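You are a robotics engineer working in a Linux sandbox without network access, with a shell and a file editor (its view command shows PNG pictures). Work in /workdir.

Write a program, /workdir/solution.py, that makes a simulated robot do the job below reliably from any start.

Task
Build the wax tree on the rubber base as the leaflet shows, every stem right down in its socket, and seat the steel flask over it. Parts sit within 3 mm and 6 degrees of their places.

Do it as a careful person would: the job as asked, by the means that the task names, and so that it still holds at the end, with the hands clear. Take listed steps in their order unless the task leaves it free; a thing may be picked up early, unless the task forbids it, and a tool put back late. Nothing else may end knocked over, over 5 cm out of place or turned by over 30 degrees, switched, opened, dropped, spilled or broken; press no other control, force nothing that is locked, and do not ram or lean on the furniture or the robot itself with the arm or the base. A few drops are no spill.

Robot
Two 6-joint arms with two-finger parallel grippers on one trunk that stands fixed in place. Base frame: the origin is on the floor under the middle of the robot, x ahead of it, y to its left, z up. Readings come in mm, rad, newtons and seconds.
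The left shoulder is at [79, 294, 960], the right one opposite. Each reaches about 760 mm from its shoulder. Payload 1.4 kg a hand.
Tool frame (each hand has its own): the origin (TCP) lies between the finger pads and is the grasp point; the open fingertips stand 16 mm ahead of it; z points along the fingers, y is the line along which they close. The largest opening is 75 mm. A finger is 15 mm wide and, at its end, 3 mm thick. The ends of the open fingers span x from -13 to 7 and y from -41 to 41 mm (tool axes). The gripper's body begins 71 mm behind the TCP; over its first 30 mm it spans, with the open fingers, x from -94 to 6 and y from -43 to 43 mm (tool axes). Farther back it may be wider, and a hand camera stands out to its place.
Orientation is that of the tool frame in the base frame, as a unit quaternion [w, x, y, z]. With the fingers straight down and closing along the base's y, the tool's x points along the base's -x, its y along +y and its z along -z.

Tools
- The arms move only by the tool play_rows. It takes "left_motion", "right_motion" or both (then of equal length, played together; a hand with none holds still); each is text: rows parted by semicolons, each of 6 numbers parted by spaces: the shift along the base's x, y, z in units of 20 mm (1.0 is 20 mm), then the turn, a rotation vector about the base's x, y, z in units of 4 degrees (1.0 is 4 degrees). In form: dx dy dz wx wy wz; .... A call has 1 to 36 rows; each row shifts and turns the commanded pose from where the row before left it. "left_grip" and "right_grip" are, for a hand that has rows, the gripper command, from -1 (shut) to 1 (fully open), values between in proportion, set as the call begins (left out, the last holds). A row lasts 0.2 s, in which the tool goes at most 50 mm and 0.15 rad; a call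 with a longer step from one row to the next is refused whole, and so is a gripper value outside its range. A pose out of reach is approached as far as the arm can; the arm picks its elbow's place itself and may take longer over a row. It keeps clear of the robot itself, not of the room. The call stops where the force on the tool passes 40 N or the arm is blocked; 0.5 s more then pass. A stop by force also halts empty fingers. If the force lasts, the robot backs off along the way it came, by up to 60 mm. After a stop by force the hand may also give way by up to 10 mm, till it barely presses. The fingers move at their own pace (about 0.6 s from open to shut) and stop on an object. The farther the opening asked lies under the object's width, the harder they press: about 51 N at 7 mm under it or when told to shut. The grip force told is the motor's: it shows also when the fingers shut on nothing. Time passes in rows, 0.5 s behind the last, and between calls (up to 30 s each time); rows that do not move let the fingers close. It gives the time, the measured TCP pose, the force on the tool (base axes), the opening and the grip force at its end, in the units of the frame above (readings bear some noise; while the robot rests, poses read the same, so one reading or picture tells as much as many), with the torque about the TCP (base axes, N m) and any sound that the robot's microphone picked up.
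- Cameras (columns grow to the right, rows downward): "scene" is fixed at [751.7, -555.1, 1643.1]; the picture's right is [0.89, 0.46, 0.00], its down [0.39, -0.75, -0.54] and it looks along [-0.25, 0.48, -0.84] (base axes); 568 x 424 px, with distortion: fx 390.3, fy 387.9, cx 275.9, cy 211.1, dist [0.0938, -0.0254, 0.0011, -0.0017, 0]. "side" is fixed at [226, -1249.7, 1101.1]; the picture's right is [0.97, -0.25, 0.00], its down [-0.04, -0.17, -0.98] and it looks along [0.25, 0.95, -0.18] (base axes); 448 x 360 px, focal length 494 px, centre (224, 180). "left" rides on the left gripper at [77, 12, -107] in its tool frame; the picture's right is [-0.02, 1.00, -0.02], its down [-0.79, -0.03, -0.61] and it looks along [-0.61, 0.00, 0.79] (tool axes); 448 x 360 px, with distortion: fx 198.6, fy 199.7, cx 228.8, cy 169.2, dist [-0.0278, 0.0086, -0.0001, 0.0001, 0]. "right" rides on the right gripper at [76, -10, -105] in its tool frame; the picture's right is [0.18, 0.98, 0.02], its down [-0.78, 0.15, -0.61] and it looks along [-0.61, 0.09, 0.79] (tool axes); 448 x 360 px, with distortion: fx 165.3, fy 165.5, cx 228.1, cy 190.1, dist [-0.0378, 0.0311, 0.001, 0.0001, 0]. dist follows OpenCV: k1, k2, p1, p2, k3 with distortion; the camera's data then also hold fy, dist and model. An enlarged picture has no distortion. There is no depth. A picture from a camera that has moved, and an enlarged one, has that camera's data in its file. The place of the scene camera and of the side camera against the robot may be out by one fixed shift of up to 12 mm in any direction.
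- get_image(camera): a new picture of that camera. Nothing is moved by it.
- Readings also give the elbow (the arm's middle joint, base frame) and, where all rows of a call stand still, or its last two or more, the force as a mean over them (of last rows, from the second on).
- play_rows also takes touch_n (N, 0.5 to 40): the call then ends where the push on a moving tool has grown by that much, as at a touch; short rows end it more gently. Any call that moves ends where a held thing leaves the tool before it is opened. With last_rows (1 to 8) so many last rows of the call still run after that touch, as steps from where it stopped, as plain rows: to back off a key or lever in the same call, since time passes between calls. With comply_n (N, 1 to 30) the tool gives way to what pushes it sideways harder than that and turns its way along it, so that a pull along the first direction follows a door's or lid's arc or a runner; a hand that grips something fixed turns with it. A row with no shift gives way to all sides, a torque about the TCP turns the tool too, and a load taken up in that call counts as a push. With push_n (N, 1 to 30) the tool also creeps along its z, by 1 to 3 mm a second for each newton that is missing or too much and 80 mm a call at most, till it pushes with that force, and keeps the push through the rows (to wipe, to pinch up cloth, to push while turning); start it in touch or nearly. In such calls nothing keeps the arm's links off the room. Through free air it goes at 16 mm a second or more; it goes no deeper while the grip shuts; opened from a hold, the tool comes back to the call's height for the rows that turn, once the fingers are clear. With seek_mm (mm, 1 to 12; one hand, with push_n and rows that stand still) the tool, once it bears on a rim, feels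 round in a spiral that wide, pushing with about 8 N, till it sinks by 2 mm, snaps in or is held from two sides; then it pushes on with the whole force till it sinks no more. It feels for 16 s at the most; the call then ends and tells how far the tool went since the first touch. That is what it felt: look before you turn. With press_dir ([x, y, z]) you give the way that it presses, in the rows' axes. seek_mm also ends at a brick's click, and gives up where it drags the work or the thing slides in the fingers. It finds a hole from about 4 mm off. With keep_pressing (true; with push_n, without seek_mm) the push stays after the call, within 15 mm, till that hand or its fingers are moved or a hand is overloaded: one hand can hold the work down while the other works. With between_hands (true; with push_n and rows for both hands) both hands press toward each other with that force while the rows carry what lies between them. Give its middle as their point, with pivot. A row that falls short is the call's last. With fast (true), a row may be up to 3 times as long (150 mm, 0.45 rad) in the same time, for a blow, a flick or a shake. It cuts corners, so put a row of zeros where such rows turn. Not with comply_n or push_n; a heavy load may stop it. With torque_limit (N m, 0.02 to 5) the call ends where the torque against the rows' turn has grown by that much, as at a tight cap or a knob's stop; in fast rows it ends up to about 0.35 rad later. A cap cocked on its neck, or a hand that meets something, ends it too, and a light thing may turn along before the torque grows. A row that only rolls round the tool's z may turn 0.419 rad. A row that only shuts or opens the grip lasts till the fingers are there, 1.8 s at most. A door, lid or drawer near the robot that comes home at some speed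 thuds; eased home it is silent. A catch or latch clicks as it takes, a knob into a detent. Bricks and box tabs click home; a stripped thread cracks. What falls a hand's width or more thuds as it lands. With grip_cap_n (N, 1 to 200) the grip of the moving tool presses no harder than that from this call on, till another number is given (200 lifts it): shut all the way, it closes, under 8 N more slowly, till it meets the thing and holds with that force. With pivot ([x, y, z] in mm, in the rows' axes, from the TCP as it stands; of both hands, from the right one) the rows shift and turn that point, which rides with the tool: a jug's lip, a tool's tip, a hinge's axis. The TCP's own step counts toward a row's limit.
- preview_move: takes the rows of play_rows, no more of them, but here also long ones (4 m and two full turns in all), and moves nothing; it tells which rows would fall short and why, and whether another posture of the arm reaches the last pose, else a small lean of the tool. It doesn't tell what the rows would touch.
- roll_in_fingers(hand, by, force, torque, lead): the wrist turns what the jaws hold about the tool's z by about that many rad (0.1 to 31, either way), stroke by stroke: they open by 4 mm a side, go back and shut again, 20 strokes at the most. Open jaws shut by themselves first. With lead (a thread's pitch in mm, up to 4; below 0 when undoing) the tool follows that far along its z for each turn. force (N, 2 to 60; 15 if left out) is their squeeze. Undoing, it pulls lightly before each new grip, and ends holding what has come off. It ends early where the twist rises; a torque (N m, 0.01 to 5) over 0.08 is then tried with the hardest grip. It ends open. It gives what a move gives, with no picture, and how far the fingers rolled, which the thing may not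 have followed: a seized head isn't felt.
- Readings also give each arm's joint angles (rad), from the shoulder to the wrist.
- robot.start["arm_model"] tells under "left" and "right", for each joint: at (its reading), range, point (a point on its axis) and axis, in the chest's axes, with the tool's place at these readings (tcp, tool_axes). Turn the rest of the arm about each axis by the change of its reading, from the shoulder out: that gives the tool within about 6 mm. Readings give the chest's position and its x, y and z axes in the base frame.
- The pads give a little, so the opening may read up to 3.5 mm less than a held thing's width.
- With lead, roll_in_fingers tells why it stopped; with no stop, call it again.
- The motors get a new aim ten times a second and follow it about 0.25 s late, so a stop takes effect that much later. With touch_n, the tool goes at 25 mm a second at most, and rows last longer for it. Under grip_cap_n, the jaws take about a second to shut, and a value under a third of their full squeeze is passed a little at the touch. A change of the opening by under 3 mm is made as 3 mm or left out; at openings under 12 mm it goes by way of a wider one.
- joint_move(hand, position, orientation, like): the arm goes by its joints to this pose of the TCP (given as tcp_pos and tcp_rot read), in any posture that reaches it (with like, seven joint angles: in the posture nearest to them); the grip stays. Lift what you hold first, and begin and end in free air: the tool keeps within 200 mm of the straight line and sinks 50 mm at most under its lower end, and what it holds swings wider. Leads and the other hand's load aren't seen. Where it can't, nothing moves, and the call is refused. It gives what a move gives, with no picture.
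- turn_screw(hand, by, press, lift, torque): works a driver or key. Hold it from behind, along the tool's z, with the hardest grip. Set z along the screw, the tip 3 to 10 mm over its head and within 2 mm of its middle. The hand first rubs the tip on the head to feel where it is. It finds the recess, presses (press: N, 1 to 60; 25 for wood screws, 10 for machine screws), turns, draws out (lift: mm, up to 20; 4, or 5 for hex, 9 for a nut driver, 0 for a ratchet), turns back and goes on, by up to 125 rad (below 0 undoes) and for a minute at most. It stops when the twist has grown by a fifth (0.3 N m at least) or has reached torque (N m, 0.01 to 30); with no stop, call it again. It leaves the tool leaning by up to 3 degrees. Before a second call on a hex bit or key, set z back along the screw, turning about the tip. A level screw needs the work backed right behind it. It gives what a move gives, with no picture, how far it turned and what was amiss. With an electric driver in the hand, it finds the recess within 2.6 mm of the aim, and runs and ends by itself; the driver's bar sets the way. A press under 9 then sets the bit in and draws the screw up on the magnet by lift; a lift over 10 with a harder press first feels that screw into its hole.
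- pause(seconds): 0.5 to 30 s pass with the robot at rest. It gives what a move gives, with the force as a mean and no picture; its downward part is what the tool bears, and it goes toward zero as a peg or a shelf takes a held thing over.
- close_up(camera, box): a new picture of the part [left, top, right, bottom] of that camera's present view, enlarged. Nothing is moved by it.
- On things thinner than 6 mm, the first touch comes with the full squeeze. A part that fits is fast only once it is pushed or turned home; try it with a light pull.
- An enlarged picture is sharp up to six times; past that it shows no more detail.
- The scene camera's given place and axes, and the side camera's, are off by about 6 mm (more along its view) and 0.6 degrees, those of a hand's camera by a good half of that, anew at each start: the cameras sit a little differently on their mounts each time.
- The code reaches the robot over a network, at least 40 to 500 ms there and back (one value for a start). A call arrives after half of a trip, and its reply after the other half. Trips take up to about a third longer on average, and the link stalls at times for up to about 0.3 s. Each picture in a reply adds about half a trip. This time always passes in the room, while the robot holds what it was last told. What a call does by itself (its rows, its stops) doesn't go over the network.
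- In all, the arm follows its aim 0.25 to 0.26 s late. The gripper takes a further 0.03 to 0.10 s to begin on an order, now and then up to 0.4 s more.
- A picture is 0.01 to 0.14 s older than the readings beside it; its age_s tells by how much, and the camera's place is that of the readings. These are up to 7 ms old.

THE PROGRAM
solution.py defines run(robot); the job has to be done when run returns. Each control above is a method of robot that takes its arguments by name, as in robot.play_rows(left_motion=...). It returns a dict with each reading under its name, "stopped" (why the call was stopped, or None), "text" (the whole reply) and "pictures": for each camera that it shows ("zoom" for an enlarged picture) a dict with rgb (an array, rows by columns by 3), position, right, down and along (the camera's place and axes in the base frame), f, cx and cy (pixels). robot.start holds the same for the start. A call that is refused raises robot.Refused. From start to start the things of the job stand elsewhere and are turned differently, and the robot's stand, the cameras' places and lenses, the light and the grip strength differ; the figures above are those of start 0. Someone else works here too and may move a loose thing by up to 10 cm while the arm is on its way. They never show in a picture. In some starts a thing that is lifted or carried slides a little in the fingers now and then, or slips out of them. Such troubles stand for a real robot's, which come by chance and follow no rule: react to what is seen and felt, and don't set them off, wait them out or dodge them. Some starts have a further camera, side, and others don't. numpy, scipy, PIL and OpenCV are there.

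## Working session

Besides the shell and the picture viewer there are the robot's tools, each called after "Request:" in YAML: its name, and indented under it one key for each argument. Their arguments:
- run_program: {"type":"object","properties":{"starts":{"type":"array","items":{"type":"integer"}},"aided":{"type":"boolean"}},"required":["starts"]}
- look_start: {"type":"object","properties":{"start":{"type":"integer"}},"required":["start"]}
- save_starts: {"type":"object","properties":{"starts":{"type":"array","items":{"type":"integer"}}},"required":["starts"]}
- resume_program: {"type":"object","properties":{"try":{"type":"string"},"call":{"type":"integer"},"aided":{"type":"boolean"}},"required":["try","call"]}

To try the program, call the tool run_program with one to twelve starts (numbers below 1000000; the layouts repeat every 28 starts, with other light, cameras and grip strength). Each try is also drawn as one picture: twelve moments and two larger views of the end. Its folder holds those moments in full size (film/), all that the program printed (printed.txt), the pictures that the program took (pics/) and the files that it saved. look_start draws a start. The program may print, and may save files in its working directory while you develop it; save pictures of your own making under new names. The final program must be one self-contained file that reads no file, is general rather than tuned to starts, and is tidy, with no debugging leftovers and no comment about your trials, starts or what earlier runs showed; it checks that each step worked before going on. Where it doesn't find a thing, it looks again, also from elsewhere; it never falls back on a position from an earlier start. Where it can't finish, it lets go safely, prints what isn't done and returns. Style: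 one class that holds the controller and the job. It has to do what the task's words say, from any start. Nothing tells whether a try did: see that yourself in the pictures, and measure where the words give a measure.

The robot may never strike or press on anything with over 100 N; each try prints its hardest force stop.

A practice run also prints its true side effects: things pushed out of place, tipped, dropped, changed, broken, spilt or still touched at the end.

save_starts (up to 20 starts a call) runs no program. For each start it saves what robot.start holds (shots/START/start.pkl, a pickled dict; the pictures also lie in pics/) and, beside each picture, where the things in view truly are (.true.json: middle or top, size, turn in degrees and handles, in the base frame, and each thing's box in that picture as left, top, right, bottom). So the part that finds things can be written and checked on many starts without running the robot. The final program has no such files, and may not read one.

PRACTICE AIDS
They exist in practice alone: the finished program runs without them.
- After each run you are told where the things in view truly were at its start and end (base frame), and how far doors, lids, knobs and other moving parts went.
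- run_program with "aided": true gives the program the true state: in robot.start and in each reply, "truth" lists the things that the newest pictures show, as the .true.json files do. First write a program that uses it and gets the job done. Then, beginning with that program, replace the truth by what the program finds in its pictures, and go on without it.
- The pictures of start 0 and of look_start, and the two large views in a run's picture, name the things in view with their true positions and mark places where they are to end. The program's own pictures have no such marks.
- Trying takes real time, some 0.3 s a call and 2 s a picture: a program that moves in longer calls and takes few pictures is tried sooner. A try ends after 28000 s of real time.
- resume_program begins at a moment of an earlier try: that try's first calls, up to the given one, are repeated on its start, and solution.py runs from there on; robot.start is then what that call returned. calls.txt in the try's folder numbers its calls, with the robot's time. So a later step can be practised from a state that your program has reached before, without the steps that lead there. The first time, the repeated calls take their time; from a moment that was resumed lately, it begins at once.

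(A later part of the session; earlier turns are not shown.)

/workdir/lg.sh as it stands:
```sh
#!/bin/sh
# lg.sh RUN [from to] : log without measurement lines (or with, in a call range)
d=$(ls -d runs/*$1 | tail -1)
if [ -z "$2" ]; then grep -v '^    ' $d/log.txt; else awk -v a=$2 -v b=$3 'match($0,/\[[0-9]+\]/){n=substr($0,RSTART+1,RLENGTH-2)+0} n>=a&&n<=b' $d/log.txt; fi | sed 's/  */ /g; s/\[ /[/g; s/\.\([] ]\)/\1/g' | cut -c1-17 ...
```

```bash
cd /workdir && cat src/j_job.py dev/debug.py dev/x6.py
```

```text
    # ------------------------------------------------------------ finding the parts

    def go_home(self, arm):
        if np.any(arm.goal != arm.home):
            self.travel(arm, arm.home)

    def tour(self, thorough):
        """Searches the bench with the hands' cameras from several places; unless thorough, only till all parts are found."""
        for (aside, slant), (arm, side) in itertools.product(((300, 0.3), (50, 0.8)), zip(self.arms, (1, -1))):
            if not arm.load and (thorough or len(self.known()) < len(self.things)):
                ahead = np.mean([HANDY_PLACE] + [self.middle(thing) for thing in self.known()], axis=0)[0]
                with contextlib.suppress(RuntimeError):
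                    self.take_post(arm, self.bench.T[:3, 3] + [ahead, side * aside, 0], unit(np.array([-0.25, side * slant, 1])), 330)
                    self.scan(arm.camera)
                    self.go_home(arm)

    def survey(self):
        """Gets to know the arms, the parts and the free room on the bench."""
        self.scan(self.fixed_cameras[0])
        for arm in self.arms:
            self.look_at_fingers(arm.camera, arm)
            self.scan(arm.camera)
            self.measure_friction(arm)
            self.set_opening(arm, 20)
            self.look_at_fingers(arm.camera, arm)
        self.tour(True)
        log("missing", [thing.kind.name for thing in self.things if not thing.found])  # DEV

    def search(self, kind):
        """Looks for a missing part from where the hands are, then with all cameras and from other places."""
        log("SEARCH", kind.name)  # DEV
        for arm in self.arms:
            if self.missing(kind):
                self.scan(arm.camera)
        for arm in self.arms * bool(self.missing(kind)):
            with contextlib.suppress(RuntimeError):
                self.go_home(arm)
        for camera in self.fixed_cameras + [arm.camera for arm in self.arms]:
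            if self.missing(kind):
                self.scan(camera)
        if self.missing(kind):
            self.tour(False)

    def find_base(self):
        """Finds where the base is and how it is turned."""
        if not self.base.found:
            self.search(BASE)
        for arm in sorted(self.arms, key=lambda arm: np.linalg.norm(arm.foot - self.middle(self.base))) * self.base.found:
            if not arm.load:
                tree = self.carried_by(self.base)
                self.go_home(arm.other)
                self.take_post(arm, self.middle(self.base), unit(Z - 0.6 * X * bool(tree)), 230 if tree else 190)
                if tree:
                    self.check_turn(self.base)
                if self.look(arm.camera, [self.base] + tree)[0] if tree else self.read_hole(arm.camera):
                    self.base.checked = True
                    return
        self.lose(self.base)
        raise RuntimeError("the base is not to be seen")

    def check_tree(self, things):
        """Looks at parts of the tree from several sides, and notes whether they sit well. One that never shows is missing."""
        for arm in self.arms * 2:
            if things and not arm.load:
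                focus = np.mean([self.middle(thing) for thing in things], axis=0)
                self.go_home(arm.other)
                self.take_post(arm, focus, unit(Z + self.random.normal(0, 1, 3) * [1, 1, 0]), 190, None,
                               [nearest_few(self.surface(thing), self.middle(thing) + 30 * Z) for thing in things], self.scenery_round(focus))
                self.unsettle(self.base, 3)
                self.look(arm.camera, [self.base])
                for thing in [thing for thing in things if self.look(arm.camera, [thing.parent, thing])[1]]:
                    thing.seated = self.sits_well(thing)
                    things.remove(thing)
        for thing in things:
            if not self.carried_by(thing):
                self.lose(thing)

    # ------------------------------------------------------------ the job

    def occupant(self, seat):
        return next((thing for thing in self.things if thing.seat is seat and thing.seated), None)

    def steps(self):
        """The leaflet's steps, each as the seats that it fills."""
        yield [sprue_seat(self.base)]
        sprue = self.occupant(sprue_seat(self.base))
        for tier, kind in enumerate(TIERS):
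            yield [hub_seat(sprue, tier)]
            yield ring_seats(self.occupant(hub_seat(sprue, tier)), kind)
        yield [flask_seat(self.base)]

    def open_seats(self):
        """What is left of the first step that is not done."""
        return next(filter(None, ([seat for seat in seats if not self.occupant(seat)] for seats in self.steps())), [])

    def choose_site(self):
        """A place for the base where the hands get at all sides of the tree, or None if they do where it is."""
        sites = [self.bench_seat(BASE, spot, yaw * DEG) for spot in self.free_spots(self.base, 6) for yaw in range(0, 90, 15)]
        costs = [self.site_cost(make_seat(BASE, self.bench, self.base.T, 0)) - 5] + [self.site_cost(site) for site in sites]
        log("site", self.base.T[:2, 3].round(), round(costs[0] + 5), round(min(costs[1:], default=0)))  # DEV
        return ([None] + sites)[np.argmin(costs)]

    def fetch(self, seats):
        """Picks up a part for one of some seats, the hardest seat first."""
        kind = seats[0].kind
        things = [thing for thing in self.known() if thing.kind is kind and not thing.seated]
        things = [thing for thing in things if thing.seat in seats] or things
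        if not things:
            self.search(kind)
            raise RuntimeError(f"a {kind.name} was missing")
        fitting = [self.seat_costs(seat) for seat in seats]
        ways = [self.ways_to_fit(thing, self.world(thing), self.lift_for(thing), fitting) for thing in things]
        costs = np.minimum([[way[0] for way in row] for row in ways], 1000)
        log("costs", costs.min(1).round(), costs.min(0).round())  # DEV
        i, j = min(zip(*linear_sum_assignment(costs)), key=lambda pair: costs[pair] - 2 * min(50, *map(np.min, fitting[pair[1]].values())))
        if costs[i, j] == 1000:
            raise RuntimeError(f"no hand can take the {kind.name}")
        things[i].bound_for = seats[j]
        self.pick(ways[i][j][1], things[i], ways[i][j][2])

    def deliver(self, arm):
        """Takes what a hand holds a step nearer to its seat: into it, into the other hand or to a better place."""
        kind, seat = arm.load.kind, arm.load.bound_for
        onward = self.seat_costs(seat)[arm.other]
        direct = self.vary(self.fitting_costs(arm, seat, held_grip(arm)))
        passing = self.meeting(arm, onward) if kind in TIERS and direct.min() > PASSING_COST + onward.min() + 4 else (np.inf,)
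        log("  direct", direct.min().round(1), "passing", round(passing[0], 1))  # DEV
        if min(direct.min(), passing[0]) > RELAY_COST + 10:
            self.relay(arm, seat)
        elif passing[0] < direct.min():
            self.hand_over(arm, *passing[1:])
        elif seat.parent is self.bench:
            self.set_down(arm, seat, kind.twins[direct.argmin()])
        else:
            self.insert(arm, seat, kind.twins[direct.argmin()])

    def recover(self):
        """After a step has failed: gets the hands clear, and finds out what has become of the parts in question."""
        for arm in self.arms:
            self.back_out(arm)
        for arm in self.arms:
            if arm.load and not self.find_in_hand(arm):
                if arm.width < 0.35 * arm.grip.width:
                    self.lose(arm.load)
                else:
                    self.put_aside(arm)
        doubted, self.doubted = self.doubted, []
        for thing in doubted:
            if thing.parent is self.bench:
                self.lose(thing)
            elif thing.parent in self.things:
                self.find_base()
                self.check_tree([thing])

    def next_step(self):
        carrier = next((arm for arm in self.arms if arm.load), None)
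        self.base.checked &= self.base.found
        if not self.base.checked:
            self.find_base()
        elif carrier and (carrier.load is self.base or carrier.load.bound_for in self.open_seats()):
            self.deliver(carrier)
        elif carrier:
            self.put_aside(carrier)
        elif self.base.seated or self.carried_by(self.base) or not (site := self.choose_site()):
            self.fetch(self.open_seats())
        else:
            self.fetch([site])

    def build(self):
        """Works through the leaflet till it is done, or till step after step has brought nothing."""
        most = idle = 0
        while self.open_seats() and idle < 25:
            self.checkpoint()  # DEV
            try:
                if self.troubled:
                    self.recover()
                self.troubled = False
                self.next_step()
            except RuntimeError as trouble:
                log(f"TROUBLE [{self.robot.n}]", trouble)  # DEV
                self.troubled, self.failures = True, self.failures + 1
            done = sum(thing.seated for thing in self.things)
            idle, self.failures = (0, 0) if done > most else (idle + 1, self.failures)
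            most = max(most, done)

# ================= DEV harness
import pickle, time, traceback, os
np.set_printoptions(precision=2, suppress=True, linewidth=220)
SAVE = False
MAXFAIL = 4
import io, zlib, base64
def shared():
    S = {}
    for k in set(PARTS):
        S[k.name] = k
        for i, r in enumerate(k.rests): S[k.name, i] = r
    return S
def seat_table(things):
    return [sprue_seat(things[0]), flask_seat(things[0])]+[hub_seat(things[2], i) for i in range(3)]+[x for h in things[3:6] for k in TIERS for x in ring_seats(h, k)]
def dump_state(b):
    ids = {id(v): k for k, v in shared().items()}; ids.update({id(a.lookouts): 'none' for a in b.arms}); ids[id(Record)] = 'Record'; f = io.BytesIO()
    class P(pickle.Pickler):
        def persistent_id(_, o): return ids.get(id(o))
    P(f).dump(({k: v for k, v in vars(b).items() if k not in ('robot', 'film', 'meas', 'arr', 'cases', 'last_fit', 'pending')}, seat_table(b.things))); return zlib.compress(f.getvalue())
def load_state(b, data):
    S = shared() | {'none': None, 'Record': Record}; L = [a.lookouts for a in b.arms]
    class U(pickle.Unpickler):
        def persistent_load(_, k): return S[k]
    V, old = U(io.BytesIO(zlib.decompress(data))).load(); fresh = b.frames; vars(b).update(V); new = dict(zip(old, seat_table(b.things)))
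    for f, g in zip(b.frames, fresh):
        for k, v in vars(g).items(): vars(f).setdefault(k, v)
    for a, l in zip(b.arms, L): a.lookouts = l
    for t in b.things:
        for k in ('seat', 'bound_for'):
            if getattr(t, k, None) in new: setattr(t, k, new[getattr(t, k)])
LOG = open('log.txt', 'w')
def log(*a): print(*a, file=LOG, flush=True)
def draw(view, fits, k=1):
    im = cv2.resize((255*(view.rgb[..., ::-1]/255)**.75).astype(np.uint8), None, fx=k, fy=k, interpolation=cv2.INTER_CUBIC)
    for f in fits:
        if f is None: continue
        for p, g, o in zip(pixels(view, apply(f.T, f.edge.local)), f.good, f.edge.outline):
            cv2.circle(im, tuple(np.round((p+.5)*k-.5).astype(int).tolist()), 0 if g else 1, ((0, 255, 255) if o else (255, 255, 0)) if g else (255, 0, 255), -1)
    return im
class Tap:
    def __init__(s, robot): s.r = robot; s.start = globals().get('START', robot.start); s.Refused = robot.Refused; s.n = 0; s.tape = []; s.wait = 0
    def __getattr__(s, name):
        def call(**k):
            s.n += 1; t = time.time()
            try: r = getattr(s.r, name)(**k)
            except s.Refused as e:
                s.tape.append((name, k, str(e))); log(f'[{s.n}] refused', name, e); raise
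            finally: s.wait += time.time()-t
            s.tape.append((name, k, {a: ({c: {x: y for x, y in p.items() if x != 'rgb'} for c, p in b.items()} if a == 'pictures' else b) for a, b in r.items() if a != 'text'}))
            if r.get('stopped') or 'out of reach' in r['text'] or 'sound' in r['text'] or 'heard' in r['text']: log(f'[{s.n}] !!', [l for l in r['text'].split('\n') if not l.startswith(('left_', 'right_', 'chest', 'clock'))])
            return r
        return call
class Dbg(WaxTreeBuilder):
    def __init__(s, robot):
        s.film = {}; s.meas = []; s.arr = []; s.cases = []; super().__init__(robot)
    def checkpoint(s):
        os.makedirs('ck', exist_ok=True); open(f'ck/{s.robot.n}.pkl', 'wb').write(dump_state(s)); log(f'  ck [{s.robot.n}]')
        if s.failures > MAXFAIL: raise KeyError('gave up')
    def note_fit(s, arm, thing, seat):
        m = s.misfit(thing, seat).all; log(f'  fit [{s.robot.n}]', m[:3].round(1), (m[3:]/DEG).round(1), 'F', np.round(s.reply[arm.name+'_ft_force']), 'lag', difference(tool_at(arm, arm.goal), arm.T)[:3].round(1))
    def note_arrival(s, arm, start): s.pending = (arm, start)
    def observe(s, arm, things):
        r = super().observe(arm, things)
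        if getattr(s, 'pending', None):
            a, st = s.pending; s.pending = None; s.arr.append(dict(n=s.robot.n, arm=a.name, start=st, goal=a.goal, trim=a.trim, lead=a.lead, read=a.read, q=a.q, err=a.errors.copy(), J=a.motion[:, :6]))
        return r
    def keep(s, view, tag):
        view.fits = getattr(view, 'fits', [])+[s.last_fit]; view.tags = getattr(view, 'tags', [])+[tag]
        s.film[view.n] = (view.camera.name+' '+' '.join(view.tags), cv2.imencode('.jpg', draw(view, view.fits), [1, 88])[1].tobytes())
    def photograph(s, *a, **k):
        v = super().photograph(*a, **k); v.n = s.robot.n; return v
    def track(s, view, thing):
        s.quiet = True; s.tries = 0
        if SAVE:
            g, J = s.relation(thing, view.camera); m = s.middle(thing); eye = s.world(view.camera)
            s.cases.append((view.n, view.camera.name, thing.kind.name, g, J@s.doubt@J.T, eye, m, [(i.shape.points, i.shape.faces, i.T, i.colour, i.middle, i.radius) for i in s.scenery(view.camera) if i.owner is not thing and occluders([i], eye, m, thing.kind.shape.radius+5)]))
        ok = super().track(view, thing); s.quiet = False; s.report(view, thing, thing.kind, ok); return ok
    def measure(s, view, frame, kind, *a, **k):
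        ok = super().measure(view, frame, kind, *a, **k)
        if getattr(s, 'quiet', 0): s.tries += 1
        else: s.tries = 1; s.report(view, frame, kind, ok)
        return ok
    def report(s, view, frame, kind, ok):
        f = s.last_fit; name = getattr(kind, 'name', 'fingers')[:6]
        if ok: s.meas.append((view.n, view.camera.name, name, f.T, f.info, {a.name: a.read for a in s.arms}, frame.parent is s.bench, s.world(frame), getattr(frame, 'name', '')))
        t = f'{name} '+(f'q{f.quality:.2f} n{f.support} m{f.twist@np.linalg.solve(s.last_doubt, f.twist):.0f}' if f else '-')+('*'*(s.tries-1) if ok else ' NO')
        log(f'      [{view.n}] {view.camera.name} {t}', np.r_[f.twist[:3], f.twist[3:]/DEG].round(1) if f else ''); s.keep(view, t)
    def identify(s, view, kind, places):
        ok = super().identify(view, kind, places); f = s.last_fit
        log(f'    [{view.n}] identify', view.camera.name, kind.name, places[0].round(), f and round(f.quality, 2), ok)
        if not hasattr(view, 'fits'): s.keep(view, f'?{kind.name[:6]} {f and round(f.quality, 2)}')
        return ok
def run(robot):
    tap = Tap(robot); t0 = time.time(); b = Dbg(tap)
    try: main(b)
    except Exception: log(traceback.format_exc()); print(traceback.format_exc().strip().split('\n')[-1])
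    finally:
        if 'truth' in robot.start:
            for c in ('left', 'right', 'scene'): tap.get_image(camera=c)
        print('seated', sum(t.seated for t in b.things[1:]), f'calls {tap.n} time {time.time()-t0:.0f} wait {tap.wait:.0f}')
        pickle.dump(b.film, open('film.pkl', 'wb')); pickle.dump(b.cases, open('cases.pkl', 'wb')); pickle.dump(b.arr, open('arr.pkl', 'wb')); pickle.dump(b.meas, open('meas.pkl', 'wb')); pickle.dump((tap.start, tap.tape), open('tape.pkl', 'wb'))
def main(b):
    b.survey(); b.build()
    for a in b.arms*2:
        with contextlib.suppress(RuntimeError): b.go_home(a)
```

```bash
cd /workdir
for s in 8 13 6 10; do echo == $s; ./lg.sh 029_start$s | grep -E 'PICK|INSERT|PASS|TROUBLE|SEARCH|ASIDE|SET|!!' | awk '{printf "%s | ", substr($0,1,70)} END{print ""}' | sed 's/INSERT/INS/g' | cut -c1-3500; done
```

```text
== 8
PICK base [395 -123 751] right 5.5 [-0 0 -1 1 53.2 25.5] pitch 90 | SET base [380 -55 741.18] right | PICK sprue [431 -323 810] right 9.9 [-0 0 -1 -2 0 73] pitch 90 | INS sprue right [-0 0 1] | PICK hub [278 -236 758] left 16.1 [-0.6 0 -0.8 19 -0 30.4] pitch 50 | INS hub left [0.01 0 1 ] | PICK signet ring [345 24 744] left 3.0 [1 0.2 -0.2 25.2 4.1 11.4] pitc | PASS 5.4 55 [479 131 943] 10.8 [-0.2 0 -1 5 0 14 ] | [269] !! ["left joints allow a turn about the tool's z of: [2.443, -1. | TROUBLE [270] the left arm was stopped: stopped in row 34 (left hand): | PICK signet ring [314 186 743] right 3.0 [0.8 -0.2 -0.5 22.9 -4.1 5 ]  | PASS 10.1 6 [482 31 902] 10.8 [-0.3 0 -0.9 -0 -0 15 ] | INS signet ring left [-0.41 0.4 0.82] | PICK signet ring [473 266 743] left 3.0 [0.9 -0.2 -0.3 24.3 -4.1 8.1]  | PASS 5.5 30 [402 90 913] 10.8 [-0.2 0 -1 5 0 14 ] | INS signet ring right [0.39 -0.42 0.82] | PICK signet ring [614 204 743]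 left 3.0 [0.8 -0.2 -0.5 22.9 -4.1 5 ] p | SET signet ring [295 25 743.82] left | PICK signet ring [291 21 743] left 3.0 [1 -0 -0.2 25.6 -0 11.3] pitch  | PASS 5.7 56 [519 17 1038] 10.8 [-0 0 -1 -0 0 15] | INS signet ring right [-0.41 -0.4 0.82] | SEARCH signet ring | TROUBLE [552] a signet ring was missing | PICK signet ring [360 68 743] right 3.0 [1 -0.2 -0 25.5 -4.1 14.8] pit | PASS 7.2 68 [435 -143 1022] 10.8 [-0.3 0 -0.9 10 -0 11 ] | INS signet ring left [0.41 0.4 0.82] | PICK hub [540 -105 755] left 16.1 [-0.6 0 -0.8 19 -0 30.4] pitch 50 | INS hub left [0.03 -0.02 1 ] | PICK wide band [562 100 763] left 7.9 [-0.3 0 -0.9 10 0 11 ] pitch 70 | INS wide band left [0.43 0.4 0.81] | [691] !! ["left joints allow a turn about the tool's z of: [2.618, -1. | TROUBLE [692] the left arm was stopped: stopped in row 9 (left hand):  | PICK wide band [515 151 763] left 7.9 [-0.3 0 -0.9 10 0 11 ] pitch 70 | INS wide band left [0.43 0.4 0.81] | PICK wide band [505 63 763] left 7.9 [-0.3 0 -0.9 10 -0 11 ] pitch 70 | INS wide band left [-0.42 -0.39 0.82] | PICK wide band [551 13 763] right 7.9 [-0.5 0 -0.9 10 0 11 ] pitch 60 | INS wide band right [0.41 -0.41 0.81] | SEARCH wide band | TROUBLE [850] a wide band was missing | PICK wide band [423 -38 763] right 7.9 [-0 0 -1 10 0 11] pitch 90 | TROUBLE [858] the wide band is not where it was | SEARCH wide band | TROUBLE [866] a wide band was missing | PICK wide band [525 112 762] left 7.9 [-0.2 0 -1 4 0 18 ] pitch 80 | INS wide band left [-0.4 0.4 0.82] | TROUBLE [940] the hub is not where it was | INS wide band left [-0.28 0.17 0.94] | TROUBLE [962] the hub is not where it was | 
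== 13
PICK base [333 -86 748] right 5.5 [-0 -0 -1 1 -53.2 25.5] pitch 90 | TROUBLE [109] the base is not where it was | SEARCH base | PICK base [281 -67 748] right 5.5 [-0 -0 -1 1 -53.2 25.5] pitch 90 | SET base [335 -55 740.14] right | PICK sprue [503 -246 809] right 9.9 [-0.3 0 -0.9 21.9 -0 68.8] pitch 7 | INS sprue right [-0 -0 1] | PICK hub [476 -171 756] left 16.1 [-0.8 0 -0.6 22.4 -0 27 ] pitch 40 | INS hub left [-0 -0 1] | PICK signet ring [335 44 744] left 3.0 [0.9 -0 -0.3 24.7 -0 8 ] pitch  | PASS 6.7 32 [455 77 969] 10.8 [-0 0 -1 5 0 14] | INS signet ring right [-0.43 -0.39 0.81] | PICK signet ring [320 239 744] left 3.0 [1 -0 -0.2 25.6 -0 11.3] pitch | PASS 5.1 48 [477 125 935] 10.8 [-0.2 0 -1 5 0 14 ] | INS signet ring right [0.38 -0.43 0.82] | PICK signet ring [491 -92 744] right 3.0 [1 -0 -0.2 25.6 -0 11.3] pitc | PASS 5.2 52 [416 -125 914] 10.8 [-0.2 -0 -1 5 -0 14 ] | INS signet ring left [0.42 0.38 0.83] | PICK signet ring [326 110 744] left 3.0 [1 -0 -0.2 25.6 -0 11.3] pitch | PASS 5.3 28 [504 149 869] 10.8 [-0.2 0 -1 5 0 14 ] | INS signet ring right [-0.37 0.43 0.82] | PICK hub [318 -241 757] left 16.1 [-0.8 0 -0.6 22.4 -0 27 ] pitch 40 | INS hub left [0.01 0.03 1 ] | PICK wide band [482 138 766] left 7.9 [-0.2 0 -1 5 0 14 ] pitch 80 | INS wide band left [0.43 0.37 0.82] | PICK wide band [538 100 765] left 7.9 [-0 -0 -1 -0 -0 15] pitch 90 | INS wide band left [-0.39 0.42 0.82] | PICK wide band [545 57 764] left 7.9 [-0.3 0 -0.9 5 -0 14 ] pitch 70 | INS wide band left [-0.43 -0.39 0.82] | PICK wide band [487 93 765] right 7.9 [-0.5 0 -0.9 0 0 15 ] pitch 60 | INS wide band right [0.38 -0.43 0.82] | PICK hub [242 -236 757] right 16.1 [0.3 0 -0.9 -8.6 0 35.3] pitch 70 | INS hub right [0 0.01 1 ] | TROUBLE [838] the sprue is not where it was | ASIDE hub 1.1563402122666844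 | PICK sprue [332 -53 807] right 9.9 [-0.2 -0 -1 17.1 -0 111.3] pitch 79 | TROUBLE [870] the sprue is not where it was | ASIDE sprue 1.135712654179538 | SEARCH sprue | TROUBLE [1042] a sprue was missing | SEARCH sprue | TROUBLE [1209] a sprue was missing | SEARCH sprue | TROUBLE [1369] a sprue was missing | 
== 6
PICK base [495 37 746] right 5.5 [-0 0 -1 1 -53.2 25.5] pitch 90 | SET base [335 -120 733.04] right | PICK sprue [461 -128 803] left 9.9 [-0.6 0 -0.8 43 -0 56.6] pitch 50 | INS sprue left [0 -0 1] | PICK hub [388 -29 752] left 16.1 [-0.6 0 -0.8 19 -0 30.4] pitch 50 | INS hub left [-0 -0 1] | PICK signet ring [536 -55 740] right 3.0 [0.9 0 -0.5 23.3 0 4.8] pitch | PASS 6.3 9 [451 -112 884] 10.8 [-0.2 -0 -1 5 -0 14 ] | INS signet ring left [0.41 0.4 0.82] | PICK signet ring [655 318 739] left 3.0 [-0.9 0 0.3 -12.7 0 21.6] pitc | PASS 6.3 92 [510 -61 934] 10.8 [-0.2 0 -1 4 0 18 ] | INS signet ring right [-0.39 0.41 0.82] | PICK signet ring [612 153 739] left 3.0 [-0.9 0 0.3 -12.7 0 21.6] pitc | PASS 7.6 94 [448 -133 1043] 10.8 [-0 0 -1 4 0 18] | INS signet ring right [-0.39 -0.41 0.83] | PICK signet ring [640 232 739] left 3.0 [0.7 -0.2 -0.6 20.9 -4.1 2.3]  | SET signet ring [380 -0 739.21] left | PICK signet ring [384 0 739] left 3.0 [0.9 -0 -0.3 24.7 -0 8 ] pitch 7 | PASS 5.3 28 [451 135 839] 10.8 [-0.2 0 -1 5 0 14 ] | INS signet ring right [0.42 -0.39 0.82] | PICK hub [450 -327 752] right 16.1 [0.6 -0 -0.8 -17 -0 30.4] pitch 50 | INS hub right [0 0.01 1 ] | TROUBLE [703] the hub does not go in | INS hub right [0.12 0 0.99] | TROUBLE [852] the hub does not go in | ASIDE hub 2.919698404613235 | PICK hub [330 75 752] right 16.1 [-0.6 0 -0.8 19 0 30.4] pitch 50 | INS hub right [0.16 0.12 0.98] | PICK wide band [475 279 759] left 7.9 [0.2 -0 -1 -0 -0 15 ] pitch 80 |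 INS wide band left [-0.46 0.32 0.83] | PICK wide band [481 235 758] left 7.9 [-0.2 0 -1 5 0 14 ] pitch 80 | INS wide band left [0.35 0.46 0.82] | PICK wide band [437 183 759] right 7.9 [-0.6 0 -0.8 5 0 14 ] pitch 50 | INS wide band right [0.48 -0.34 0.81] | PICK wide band [425 271 758] left 7.9 [-0.8 0 -0.6 5 -0 14 ] pitch 40 | INS wide band left [-0.34 -0.46 0.82] | SEARCH hub | TROUBLE [1108] a hub was missing | PICK hub [426 78 751] right 16.1 [-0.3 0 -0.9 10.6 0 35.3] pitch 70 | INS hub right [-0.01 -0.01 1 ] | PICK solitaire [468 322 759] left 6.7 [-0.2 0 -1 5 0 14 ] pitch 80 | INS solitaire left [0.34 0.47 0.82] | PICK solitaire [431 226 759] left 6.7 [0.2 0 -1 -0 0 15 ] pitch 80 | INS solitaire left [-0.45 0.34 0.82] | PICK solitaire [418 314 759] left 6.7 [0.6 -0 -0.8 -0 -0 15 ] pitch 49 | [1240] !! ["left joints allow a turn about the tool's z of: [0.698, -3 | TROUBLE [1241] the left arm was stopped: stopped in row 1 (left hand): | PICK solitaire [418 314 760] left 6.7 [0.6 -0 -0.8 -0 -0 15 ] pitch 50 | TROUBLE [1248] the solitaire is not where it was | PICK solitaire [489 191 759] right 6.7 [-0.6 0 -0.8 3 0 21 ] pitch 50 | TROUBLE [1256] the solitaire is not where it was | SEARCH solitaire | [1275] !! ['left hand out of reach, approached as far as the arm can:  | [1343] !! ['left hand out of reach, approached as far as the arm can:  | [1345] !! ['right hand out of reach, approached as far as the arm can: | [1360] !! ['left hand out of reach, approached as far as the arm can:  | TROUBLE [1387] a solitaire was missing | PICK solitaire [464 217 761] left 3.4 [0.5 0.3 -0.8 7.8 8.1 13.6] pitc | TROUBLE [1410] the left hand did not get hold of the solitaire | 
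== 10
PICK base [423 46 751] left 5.5 [-0 -0 -1 1 -53.2 25.5] pitch 90 | SET base [390 65 735.67] left | PICK sprue [572 -116 805] right 9.9 [-0.6 0 -0.8 43 -0 56.6] pitch 50 | INS sprue right [0 -0 1] | PICK hub [362 -197 753] left 16.1 [-0.6 0 -0.8 19 -0 30.4] pitch 50 | INS hub left [-0 0 1] | PICK signet ring [396 -87 740] right 3.0 [1 0.2 -0.2 25.2 4.1 11.4] pi | PASS 5.1 52 [496 -145 1040] 10.8 [-0.2 -0 -1 5 -0 14 ] | INS signet ring left [-0.41 -0.41 0.81] | PICK signet ring [427 207 741] left 4.4 [0.7 0.5 -0.6 5 -9.2 14.5] pit | SET signet ring [380 -60 740.81] left | PICK signet ring [380 -61 740] right 3.0 [1 -0 -0.2 25.6 -0 11.3] pitc | PASS 5.6 51 [506 -131 948] 10.8 [-0.2 -0 -1 5 -0 14 ] | INS signet ring left [0.42 0.38 0.82] | PICK signet ring [574 1 741] right 3.0 [-0.7 0.2 0.6 -12.4 4.1 27 ] pi | [409] !! ["right hand out of reach, approached as far as the arm can:  | TROUBLE [410] the right arm was stopped: row 1 (row 1: the arm would m | PICK signet ring [574 -0 741] right 4.4 [-0.5 0.7 0.5 5 9.2 14.5] pitc | PASS 26.4 72 [510 19 892] 10.8 [-0.6 -0 -0.8 3 -0 21 ] | INS signet ring left [0.39 -0.39 0.84] | PICK signet ring [645 -45 742] right 4.4 [0.5 0.7 -0.5 5 9.2 14.5] pit | SET signet ring [380 -64.99 742.59] right | PICK signet ring [384 -63 742] right 3.0 [0.9 -0 -0.3 24.7 -0 8 ] pitc | PASS 5.9 31 [498 -132 931] 10.8 [-0 -0 -1 -0 -0 15] | INS signet ring left [-0.37 0.4 0.84] | PICK hub [387 -329 755] right 16.1 [-0.5 0 -0.9 15 0 33.2] pitch 60 | TROUBLE [648] the right hand does not get round the hub | PICK hub [387 -330 755] right 16.1 [-0.5 0 -0.9 15 0 33.2] pitch 60 | INS hub right [-0.01 0 1 ] | PICK wide band [553 245 761] left 7.9 [-0.2 0 -1 5 0 14 ] pitch 80 | INS wide band left [0.37 0.44 0.82] | [736] !! ['left hand out of reach, approached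 as far as the arm can: r | TROUBLE [737] the left arm was stopped: row 11 (row 11: joint 4 at its | INS wide band left [0.37 0.44 0.82] | PICK wide band [528 160 761] left 7.9 [-0 0 -1 -0 0 15] pitch 90 | INS wide band left [-0.43 0.38 0.82] | PICK wide band [371 70 812] right 7.9 [-0.2 -0 -1 5 -0 14 ] pitch 59 | INS wide band right [-0.4 -0.43 0.81] | PICK wide band [602 231 761] left 7.9 [-0.6 0 -0.8 10 0 11 ] pitch 50 | TROUBLE [916] the wide band is not where it was | PICK wide band [569 283 761] left 7.9 [-0.2 -0 -1 0 -0 15 ] pitch 80 | INS wide band left [-0.47 0.35 0.81] | PICK wide band [381 70 812] left 7.9 [0.2 -0 -1 -0 -0 15 ] pitch 59 | INS wide band left [-0.46 0.34 0.82] | PICK wide band [381 69 812] left 7.9 [-0 -0 -1 -0 -0 15] pitch 48 | TROUBLE [1004] the wide band lies otherwise than it seemed | PICK wide band [382 68 812] left 7.9 [0.2 -0 -1 -0 -0 15 ] pitch 56 | INS wide band left [-0.46 0.32 0.83] | PICK wide band [378 69 811] left 7.9 [-0 -0 -1 -0 -0 15] pitch 49 | INS wide band left [-0.45 0.35 0.82] | PICK wide band [380 68 811] right 7.9 [-0.3 0 -0.9 5 0 14 ] pitch 69 | INS wide band right [-0.47 0.34 0.82] | SEARCH wide band | [1153] !! ['left hand out of reach, approached as far as the arm can:  | TROUBLE [1163] a wide band was missing | PICK wide band [601 227 761] left 7.9 [-0.6 0 -0.8 10 0 11 ] pitch 50 | INS wide band left [0.47 -0.35 0.81] | [1184] !! ['left hand out of reach, approached as far as the arm can:  | TROUBLE [1185] the left arm was stopped: row 9 (row 9: joint 4 at its  | INS wide band left [0.47 -0.35 0.81] | [1190] !! ['left hand out of reach, approached as far as the arm can:  | TROUBLE [1191] the left arm was stopped: row 2
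```

```bash
cd /workdir && grep -h '!!' runs/029_start8/log.txt | sed 's/"left joints allow[^"]*", //; s/"right joints allow[^"]*", //' | cut -c1-500; ./lg.sh 029_start8 250 285; echo ...; ./lg.sh 029_start8 676 700
```

```text
[269] !! ['heard: thud', 'stopped in row 34 (left hand): the held thing left the tool; the commanded pose is now the measured one']
[691] !! ['heard: thud', 'stopped in row 9 (left hand): the held thing left the tool; the commanded pose is now the measured one']
 [254] left signet q0.92 n347 m1 [1.9 -0.6 1 -0 -0.3 0.2]
 [255] right signet q0.67 n136 m1** [0.7 0 2.4 -0.4 -0 -0.3]
 dock [255] 0 [-0.4 3 -36.3] [-0 -0 -1] F [0 -0 1]
 [257] left signet q0.90 n398 m1 [0.6 0.6 2 -0.1 0.2 0 ]
 [258] right signet q0.82 n133 m0 [1.5 -0.8 -0.6 0 0.1 -0.1]
 dock [258] 9 [-1.2 -1.5 0 ] [0 -0 0] F [-1 -0 -0]
 [260] left signet q0.88 n390 m1 [0.2 1.2 1.5 -0.1 0.1 -0 ]
 [261] right signet q0.83 n132 m0 [1.5 -0.9 -0.5 0 0 -0.1]
 dock [261] 0 [-1.2 -2.4 -1.8] [0 -0 1] F [-1 -0 3]
 closed 2.0 18.3
 [264] left signet q0.94 n417 m22 [4.7 1.5 1 -0.5 12.9 0.1]
 [265] right signet q0.96 n186 m0 [2.3 -1.3 -0.4 0.1 0.2 0.3]
 in hand [-1.3 -1.4 -1.9 2.2 -0.5 12.6]
 ck [265]
 direct inf passing 13.7
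PASS 5.4 55 [479 131 943] 10.8 [-0.2 0 -1 5 0 14 ]
[269] !! ["left joints allow a turn about the tool's z of: [2.443, -1.745]", 'heard: thud', 'stopped in row 34 (left hand): the held thing left the tool; the commanded po
TROUBLE [270] the left arm was stopped: stopped in row 34 (left hand): the held thing left the tool; the commanded pose is now the measured one
 ck [270]
 turn 0.0 0 0.0 0.0
 [273] left signet - NO 
 [274] right signet - NO 
costs [20 18 19] [19 18 19 19]
PICK signet ring [314 186 743] right 3.0 [0.8 -0.2 -0.5 22.9 -4.1 5 ] pitch 65
 turn 3.62 0 3.62 1.87
 [281] right signet q0.95 n264 m1 [-1.2 1.5 -5 0 0.4 0.1]
 [282] left signet q0.85 n254 m1 [-3.6 -2.9 -3.4 1.1 -0 -0.7]
 dock [282] 0 [1 -9.7 -28.1] [3 -1 1] F [0 -2 1]
 [284] right signet q0.86 n356 m6 [-0.3 -1.9 -2.8 -1.1 -0.5 -0.1]
 [285] left signet q0.68 n120 m1** [0.3 2.3 -1.3 0.2 0.3 0.1]
 dock [285] 9 [4.6 7.7 5.1] [-2 -0 0] F [0 -0 2]
...
 [681] left wide b q0.88 n142 m2 [0.1 4.7 -2.5 0.8 0.3 0.7]
 [682] right wide b q0.81 n117 m1 [8 -3.9 2.9 0.1 -0.5 -0.8]
 dock [682] 0 [-1.1 -5 -37.5] [1 -1 0] F [-4 2 -0]
 [684] left wide b q0.77 n146 m1 [0.7 0.5 0.1 0.4 0.1 0.1]
 [685] right wide b q0.77 n87 m0 [-0.7 -0.7 0.3 0 -0.1 -0 ]
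 dock [685] 0 [0.5 0.4 -0.8] [0 0 -0] F [-4 2 0]
 closed 7.8 20.2
 [688] left wide b q0.80 n190 m10 [-4.9 0.3 0.5 0.9 1.7 -2.5]
 [689] right wide b q0.79 n119 m1 [-0.3 0.7 -0.3 -0 -0.1 0.4]
 in hand [-1.6 0.4 -2.1 0 -1.5 -2.6]
 ck [689]
 direct 4.9 passing inf
INSERT wide band left [0.43 0.4 0.81]
[691] !! ["left joints allow a turn about the tool's z of: [2.618, -1.396]", 'heard: thud', 'stopped in row 9 (left hand): the held thing left the tool; the commanded pos
TROUBLE [692] the left arm was stopped: stopped in row 9 (left hand): the held thing left the tool; the commanded pose is now the measured one
 ck [692]
 turn 0.27 0 0.27 0.19
 [695] left wide b - NO 
 [696] right wide b q0.14 n13 m1 NO [-5 0.7 -3.6 0.1 4.1 0.1]
costs [8 5 6] [6 5 7 14]
PICK wide band [515 151 763] left 7.9 [-0.3 0 -0.9 10 0 11 ] pitch 70
 turn 3.3 0 3.3 0.96
```

```bash
cd /workdir && ./lg.sh 029_start8 | awk '/ck \[592\]|INSERT hub/{c++} c>=2' | grep -v -E 'dock|closed|turn|costs|ck |in hand|direct' | cut -c1-110 | head -90
```

```text
INSERT hub left [0.03 -0.02 1 ]
 fit [645] [-4.6 -4.5 97 ] [1 0.1 -0.9] F [1 0 2] lag [-3.3 -3.8 -2.9]
 fit [648] [1.4 2 72.3] [0.2 0.3 0.1] F [1 -0 -0] lag [2 1.5 -0.7]
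 fit [651] [1.9 0.8 73.1] [0.1 0 0.3] F [-0 0 1] lag [0.5 1.9 -0.7]
 fit [654] [0.3 0.4 71.3] [0.4 0 0.1] F [0 0 1] lag [1.2 0.3 1.1]
 fit [657] [0.1 -0 67.1] [0.3 -0 0 ] F [0 -1 2] lag [-0.1 0.1 0.1]
 fit [660] [0.1 0.2 62.2] [0.2 -0.1 0 ] F [1 0 1] lag [0.1 0.2 -0.1]
 fit [663] [0.2 0.3 40.9] [0.5 -0.2 0.2] F [0 1 1] lag [1.1 0 0.7]
 fit [666] [-0.1 0.4 19.9] [0.2 0.6 0.6] F [0 -0 -0] lag [1.1 -0.3 0.3]
 fit [669] [0.1 0.5 -0.6] [-0 0.1 0.5] F [0 -0 1] lag [0.8 -0.3 0 ]
 fit [674] [-0.1 0.3 -0.7] [0.2 0.1 0.5] F [2 -2 -1] lag [1.1 -0.1 1.8]
PICK wide band [562 100 763] left 7.9 [-0.3 0 -0.9 10 0 11 ] pitch 70
INSERT wide band left [0.43 0.4 0.81]
TROUBLE [692] the left arm was stopped: stopped in row 9 (left hand): the held thing left the tool; the comman
PICK wide band [515 151 763] left 7.9 [-0.3 0 -0.9 10 0 11 ] pitch 70
INSERT wide band left [0.43 0.4 0.81]
 fit [717] [2.8 -3.2 33.5] [-0.6 -0.6 -0.5] F [1 1 1] lag [-2.6 -1.9 -3.2]
 fit [720] [-0.1 -0.4 9.8] [0.3 -0.2 0 ] F [2 -2 1] lag [0.2 -0.3 0.2]
 fit [723] [-0.2 -0.3 3.1] [-0.3 -0.5 0.9] F [2 0 0] lag [0.4 -0.9 -0.3]
 fit [726] [-0.3 -0.1 0.9] [-2 1.6 -0 ] F [-0 2 2] lag [0.9 -1.4 -2.7]
 fit [731] [-0 0.4 0.9] [0.2 5.5 0.7] F [-0 0 -1] lag [1.6 1.6 4.4]
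PICK wide band [505 63 763] left 7.9 [-0.3 0 -0.9 10 -0 11 ] pitch 70
INSERT wide band left [-0.42 -0.39 0.82]
 fit [752] [-1.3 -2 31.5] [-0.6 -0.4 -0.1] F [0 -1 0] lag [-1.3 1.1 -1.2]
 fit [755] [-4.7 0.9 8.8] [0.4 0.4 0.2] F [2 -3 0] lag [-3 -0.6 2.9]
 fit [758] [-1.3 0.9 9.6] [0.5 -0.2 -0.1] F [2 -4 -0] lag [-1.1 -0.6 1 ]
 fit [761] [-0.2 0.6 8.7] [0.4 0.3 -0.2] F [1 -2 0] lag [0.5 -0.4 1.2]
 fit [764] [0.3 -0.1 4.1] [-0.3 0 -0.5] F [1 -2 0] lag [1.1 0.5 -0.5]
 fit [767] [0.4 -0.5 3.2] [-2.8 -0.8 0.5] F [-3 3 0] lag [-0.3 1.9 -4.1]
 fit [771] [0.2 -0.5 1.1] [-0.3 0.1 0.3] F [-0 -1 -0] lag [0.3 -0.5 -4.3]
 fit [776] [-0.1 0.1 1.1] [1 -4.3 2 ] F [-1 3 -1] lag [2.9 -0.2 -1 ]
PICK wide band [551 13 763] right 7.9 [-0.5 0 -0.9 10 0 11 ] pitch 60
INSERT wide band right [0.41 -0.41 0.81]
 fit [799] [-4.1 -2.1 24.5] [0.4 1.1 -0.1] F [0 0 0] lag [4.5 -2.1 3 ]
 fit [802] [-0.5 3.4 13.7] [0.3 0.2 0.1] F [1 -0 0] lag [-2.5 2.6 -2.2]
 fit [805] [-0.6 2.4 12.2] [0.3 -0.1 0.2] F [0 0 0] lag [-0.7 2.1 -2 ]
 fit [808] [0.9 1 10.4] [-0.1 0.2 0.1] F [-1 -1 1] lag [-1.3 1 0.2]
 fit [811] [1.2 -1.1 9 ] [-0.2 -0.1 -0 ] F [-0 -0 1] lag [-0.6 -1 1.5]
 fit [814] [0.1 0.1 10.3] [-0.4 -0.2 0.6] F [0 -1 0] lag [0.2 -0.2 -0.2]
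 fit [817] [-0.1 0.2 4.5] [0.5 0.5 -0.4] F [-0 -0 0] lag [1.2 0.7 -2.3]
 fit [820] [-0.2 0.2 0.9] [0.4 -0.5 -0.6] F [2 0 2] lag [-1.2 0.3 -1.2]
 fit [825] [-0.2 -0 1.1] [-1.3 4.8 -0.2] F [0 0 -1] lag [3.8 0.1 13.1]
SEARCH wide band
TROUBLE [850] a wide band was missing
PICK wide band [423 -38 763] right 7.9 [-0 0 -1 10 0 11] pitch 90
TROUBLE [858] the wide band is not where it was
SEARCH wide band
TROUBLE [866] a wide band was missing
PICK wide band [525 112 762] left 7.9 [-0.2 0 -1 4 0 18 ] pitch 80
INSERT wide band left [-0.4 0.4 0.82]
 fit [894] [-6.5 1.8 31.7] [1 -0.9 -0.4] F [1 -1 1] lag [6.2 0.9 -3.5]
 fit [897] [-1.5 -1.9 8 ] [-0.4 -0.2 -0.6] F [-2 1 0] lag [2 -1.6 1.6]
 fit [900] [-0.1 -0.1 9.4] [0.2 0.2 -0.2] F [-2 1 1] lag [0.1 -0.2 0.5]
 fit [903] [0.1 -0.1 5.8] [0.1 -4.6 -0.1] F [-2 2 2] lag [-2.4 0.2 -1.3]
 fit [907] [-0 -0.5 6.6] [0.3 -3.4 0.6] F [-2 1 2] lag [-3.9 0.5 -3.5]
 fit [911] [0.5 -0.4 7.3] [1.2 -0.1 1.9] F [-3 3 4] lag [-4.2 1.2 -5.4]
 fit [915] [0.3 -0 6.7] [0.8 -3.4 0.7] F [-2 2 3] lag [-2.8 2.7 -4.2]
 fit [919] [0.6 2.2 8.5] [0.1 -4.4 0.4] F [-2 1 1] lag [1.5 0.9 1.8]
 fit [922] [2.1 2.1 9.5] [-0.1 -6 -0 ] F [-2 2 1] lag [0.5 1.3 0.7]
 fit [925] [1.5 0.2 11 ] [-0.1 -0.8 0.2] F [-1 2 1] lag [-1.6 0.3 -0.7]
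 fit [928] [2.1 0.3 10.6] [-0.7 -4.1 -0.8] F [-3 2 2] lag [-2.6 0.8 -0.1]
 fit [931] [2.3 0 11.1] [0.2 -1 0.3] F [-2 2 1] lag [-3.7 -0.6 -1.6]
 fit [934] [1.6 -0 11 ] [0.4 -1.8 0.3] F [-2 1 0] lag [-2 -0.1 -1.4]
 fit [937] [-4.5 -1.5 8.1] [-0.3 -1.1 -0.1] F [-2 2 -1] lag [2.5 -1.5 2.2]
TROUBLE [940] the hub is not where it was
INSERT wide band left [-0.28 0.17 0.94]
TROUBLE [962] the hub is not where it was
 File "solution.py", line 1985, in run
 File "solution.py", line 1993, in main
 File "solution.py", line 1878, in build
 File "solution.py", line 1948, in checkpoint
KeyError: 'gave up'
```

```bash
cd /workdir && cat dev/film.py; python3 dev/film.py 029_start8 4 0.8 893-911
```

```text
import sys,pickle,cv2,numpy as np,glob
sys.path.insert(0,'/workdir/dev')
# film.py RUN cols scale a-b c d-e
d=sorted(glob.glob(f'/workdir/runs/*{sys.argv[1]}'))[-1]; F=pickle.load(open(d+'/film.pkl','rb')); cols=int(sys.argv[2]); k=float(sys.argv[3]); sel=[]
for a in sys.argv[4:]:
    r=[int(x) for x in a.split('-')]; sel+=[n for n in sorted(F) if r[0]<=n<=r[-1]]
W,H=int(448*k),int(360*k); out=np.zeros((H*((len(sel)+cols-1)//cols),W*cols,3),np.uint8)
for i,n in enumerate(sel):
    im=cv2.imdecode(np.frombuffer(F[n][1],np.uint8),1); s=min(W/im.shape[1],H/im.shape[0]); im=cv2.resize(im,None,fx=s,fy=s,interpolation=cv2.INTER_AREA if s<1 else cv2.INTER_CUBIC)[:H,:W].copy()
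    t=f'{n} {F[n][0]}'; m=int(W/7)
    for j in range(0,len(t),m):
        for c,w in(((0,0,0),2),((255,255,255),1)): cv2.putText(im,t[j:j+m],(2,11+12*(j//m)),0,.38,c,w,cv2.LINE_AA)
    out[i//cols*H:i//cols*H+im.shape[0],i%cols*W:i%cols*W+im.shape[1]]=im
cv2.imwrite('/workdir/v/a.png',out); print(d,len(sel))
/workdir/runs/029_start8 12
```

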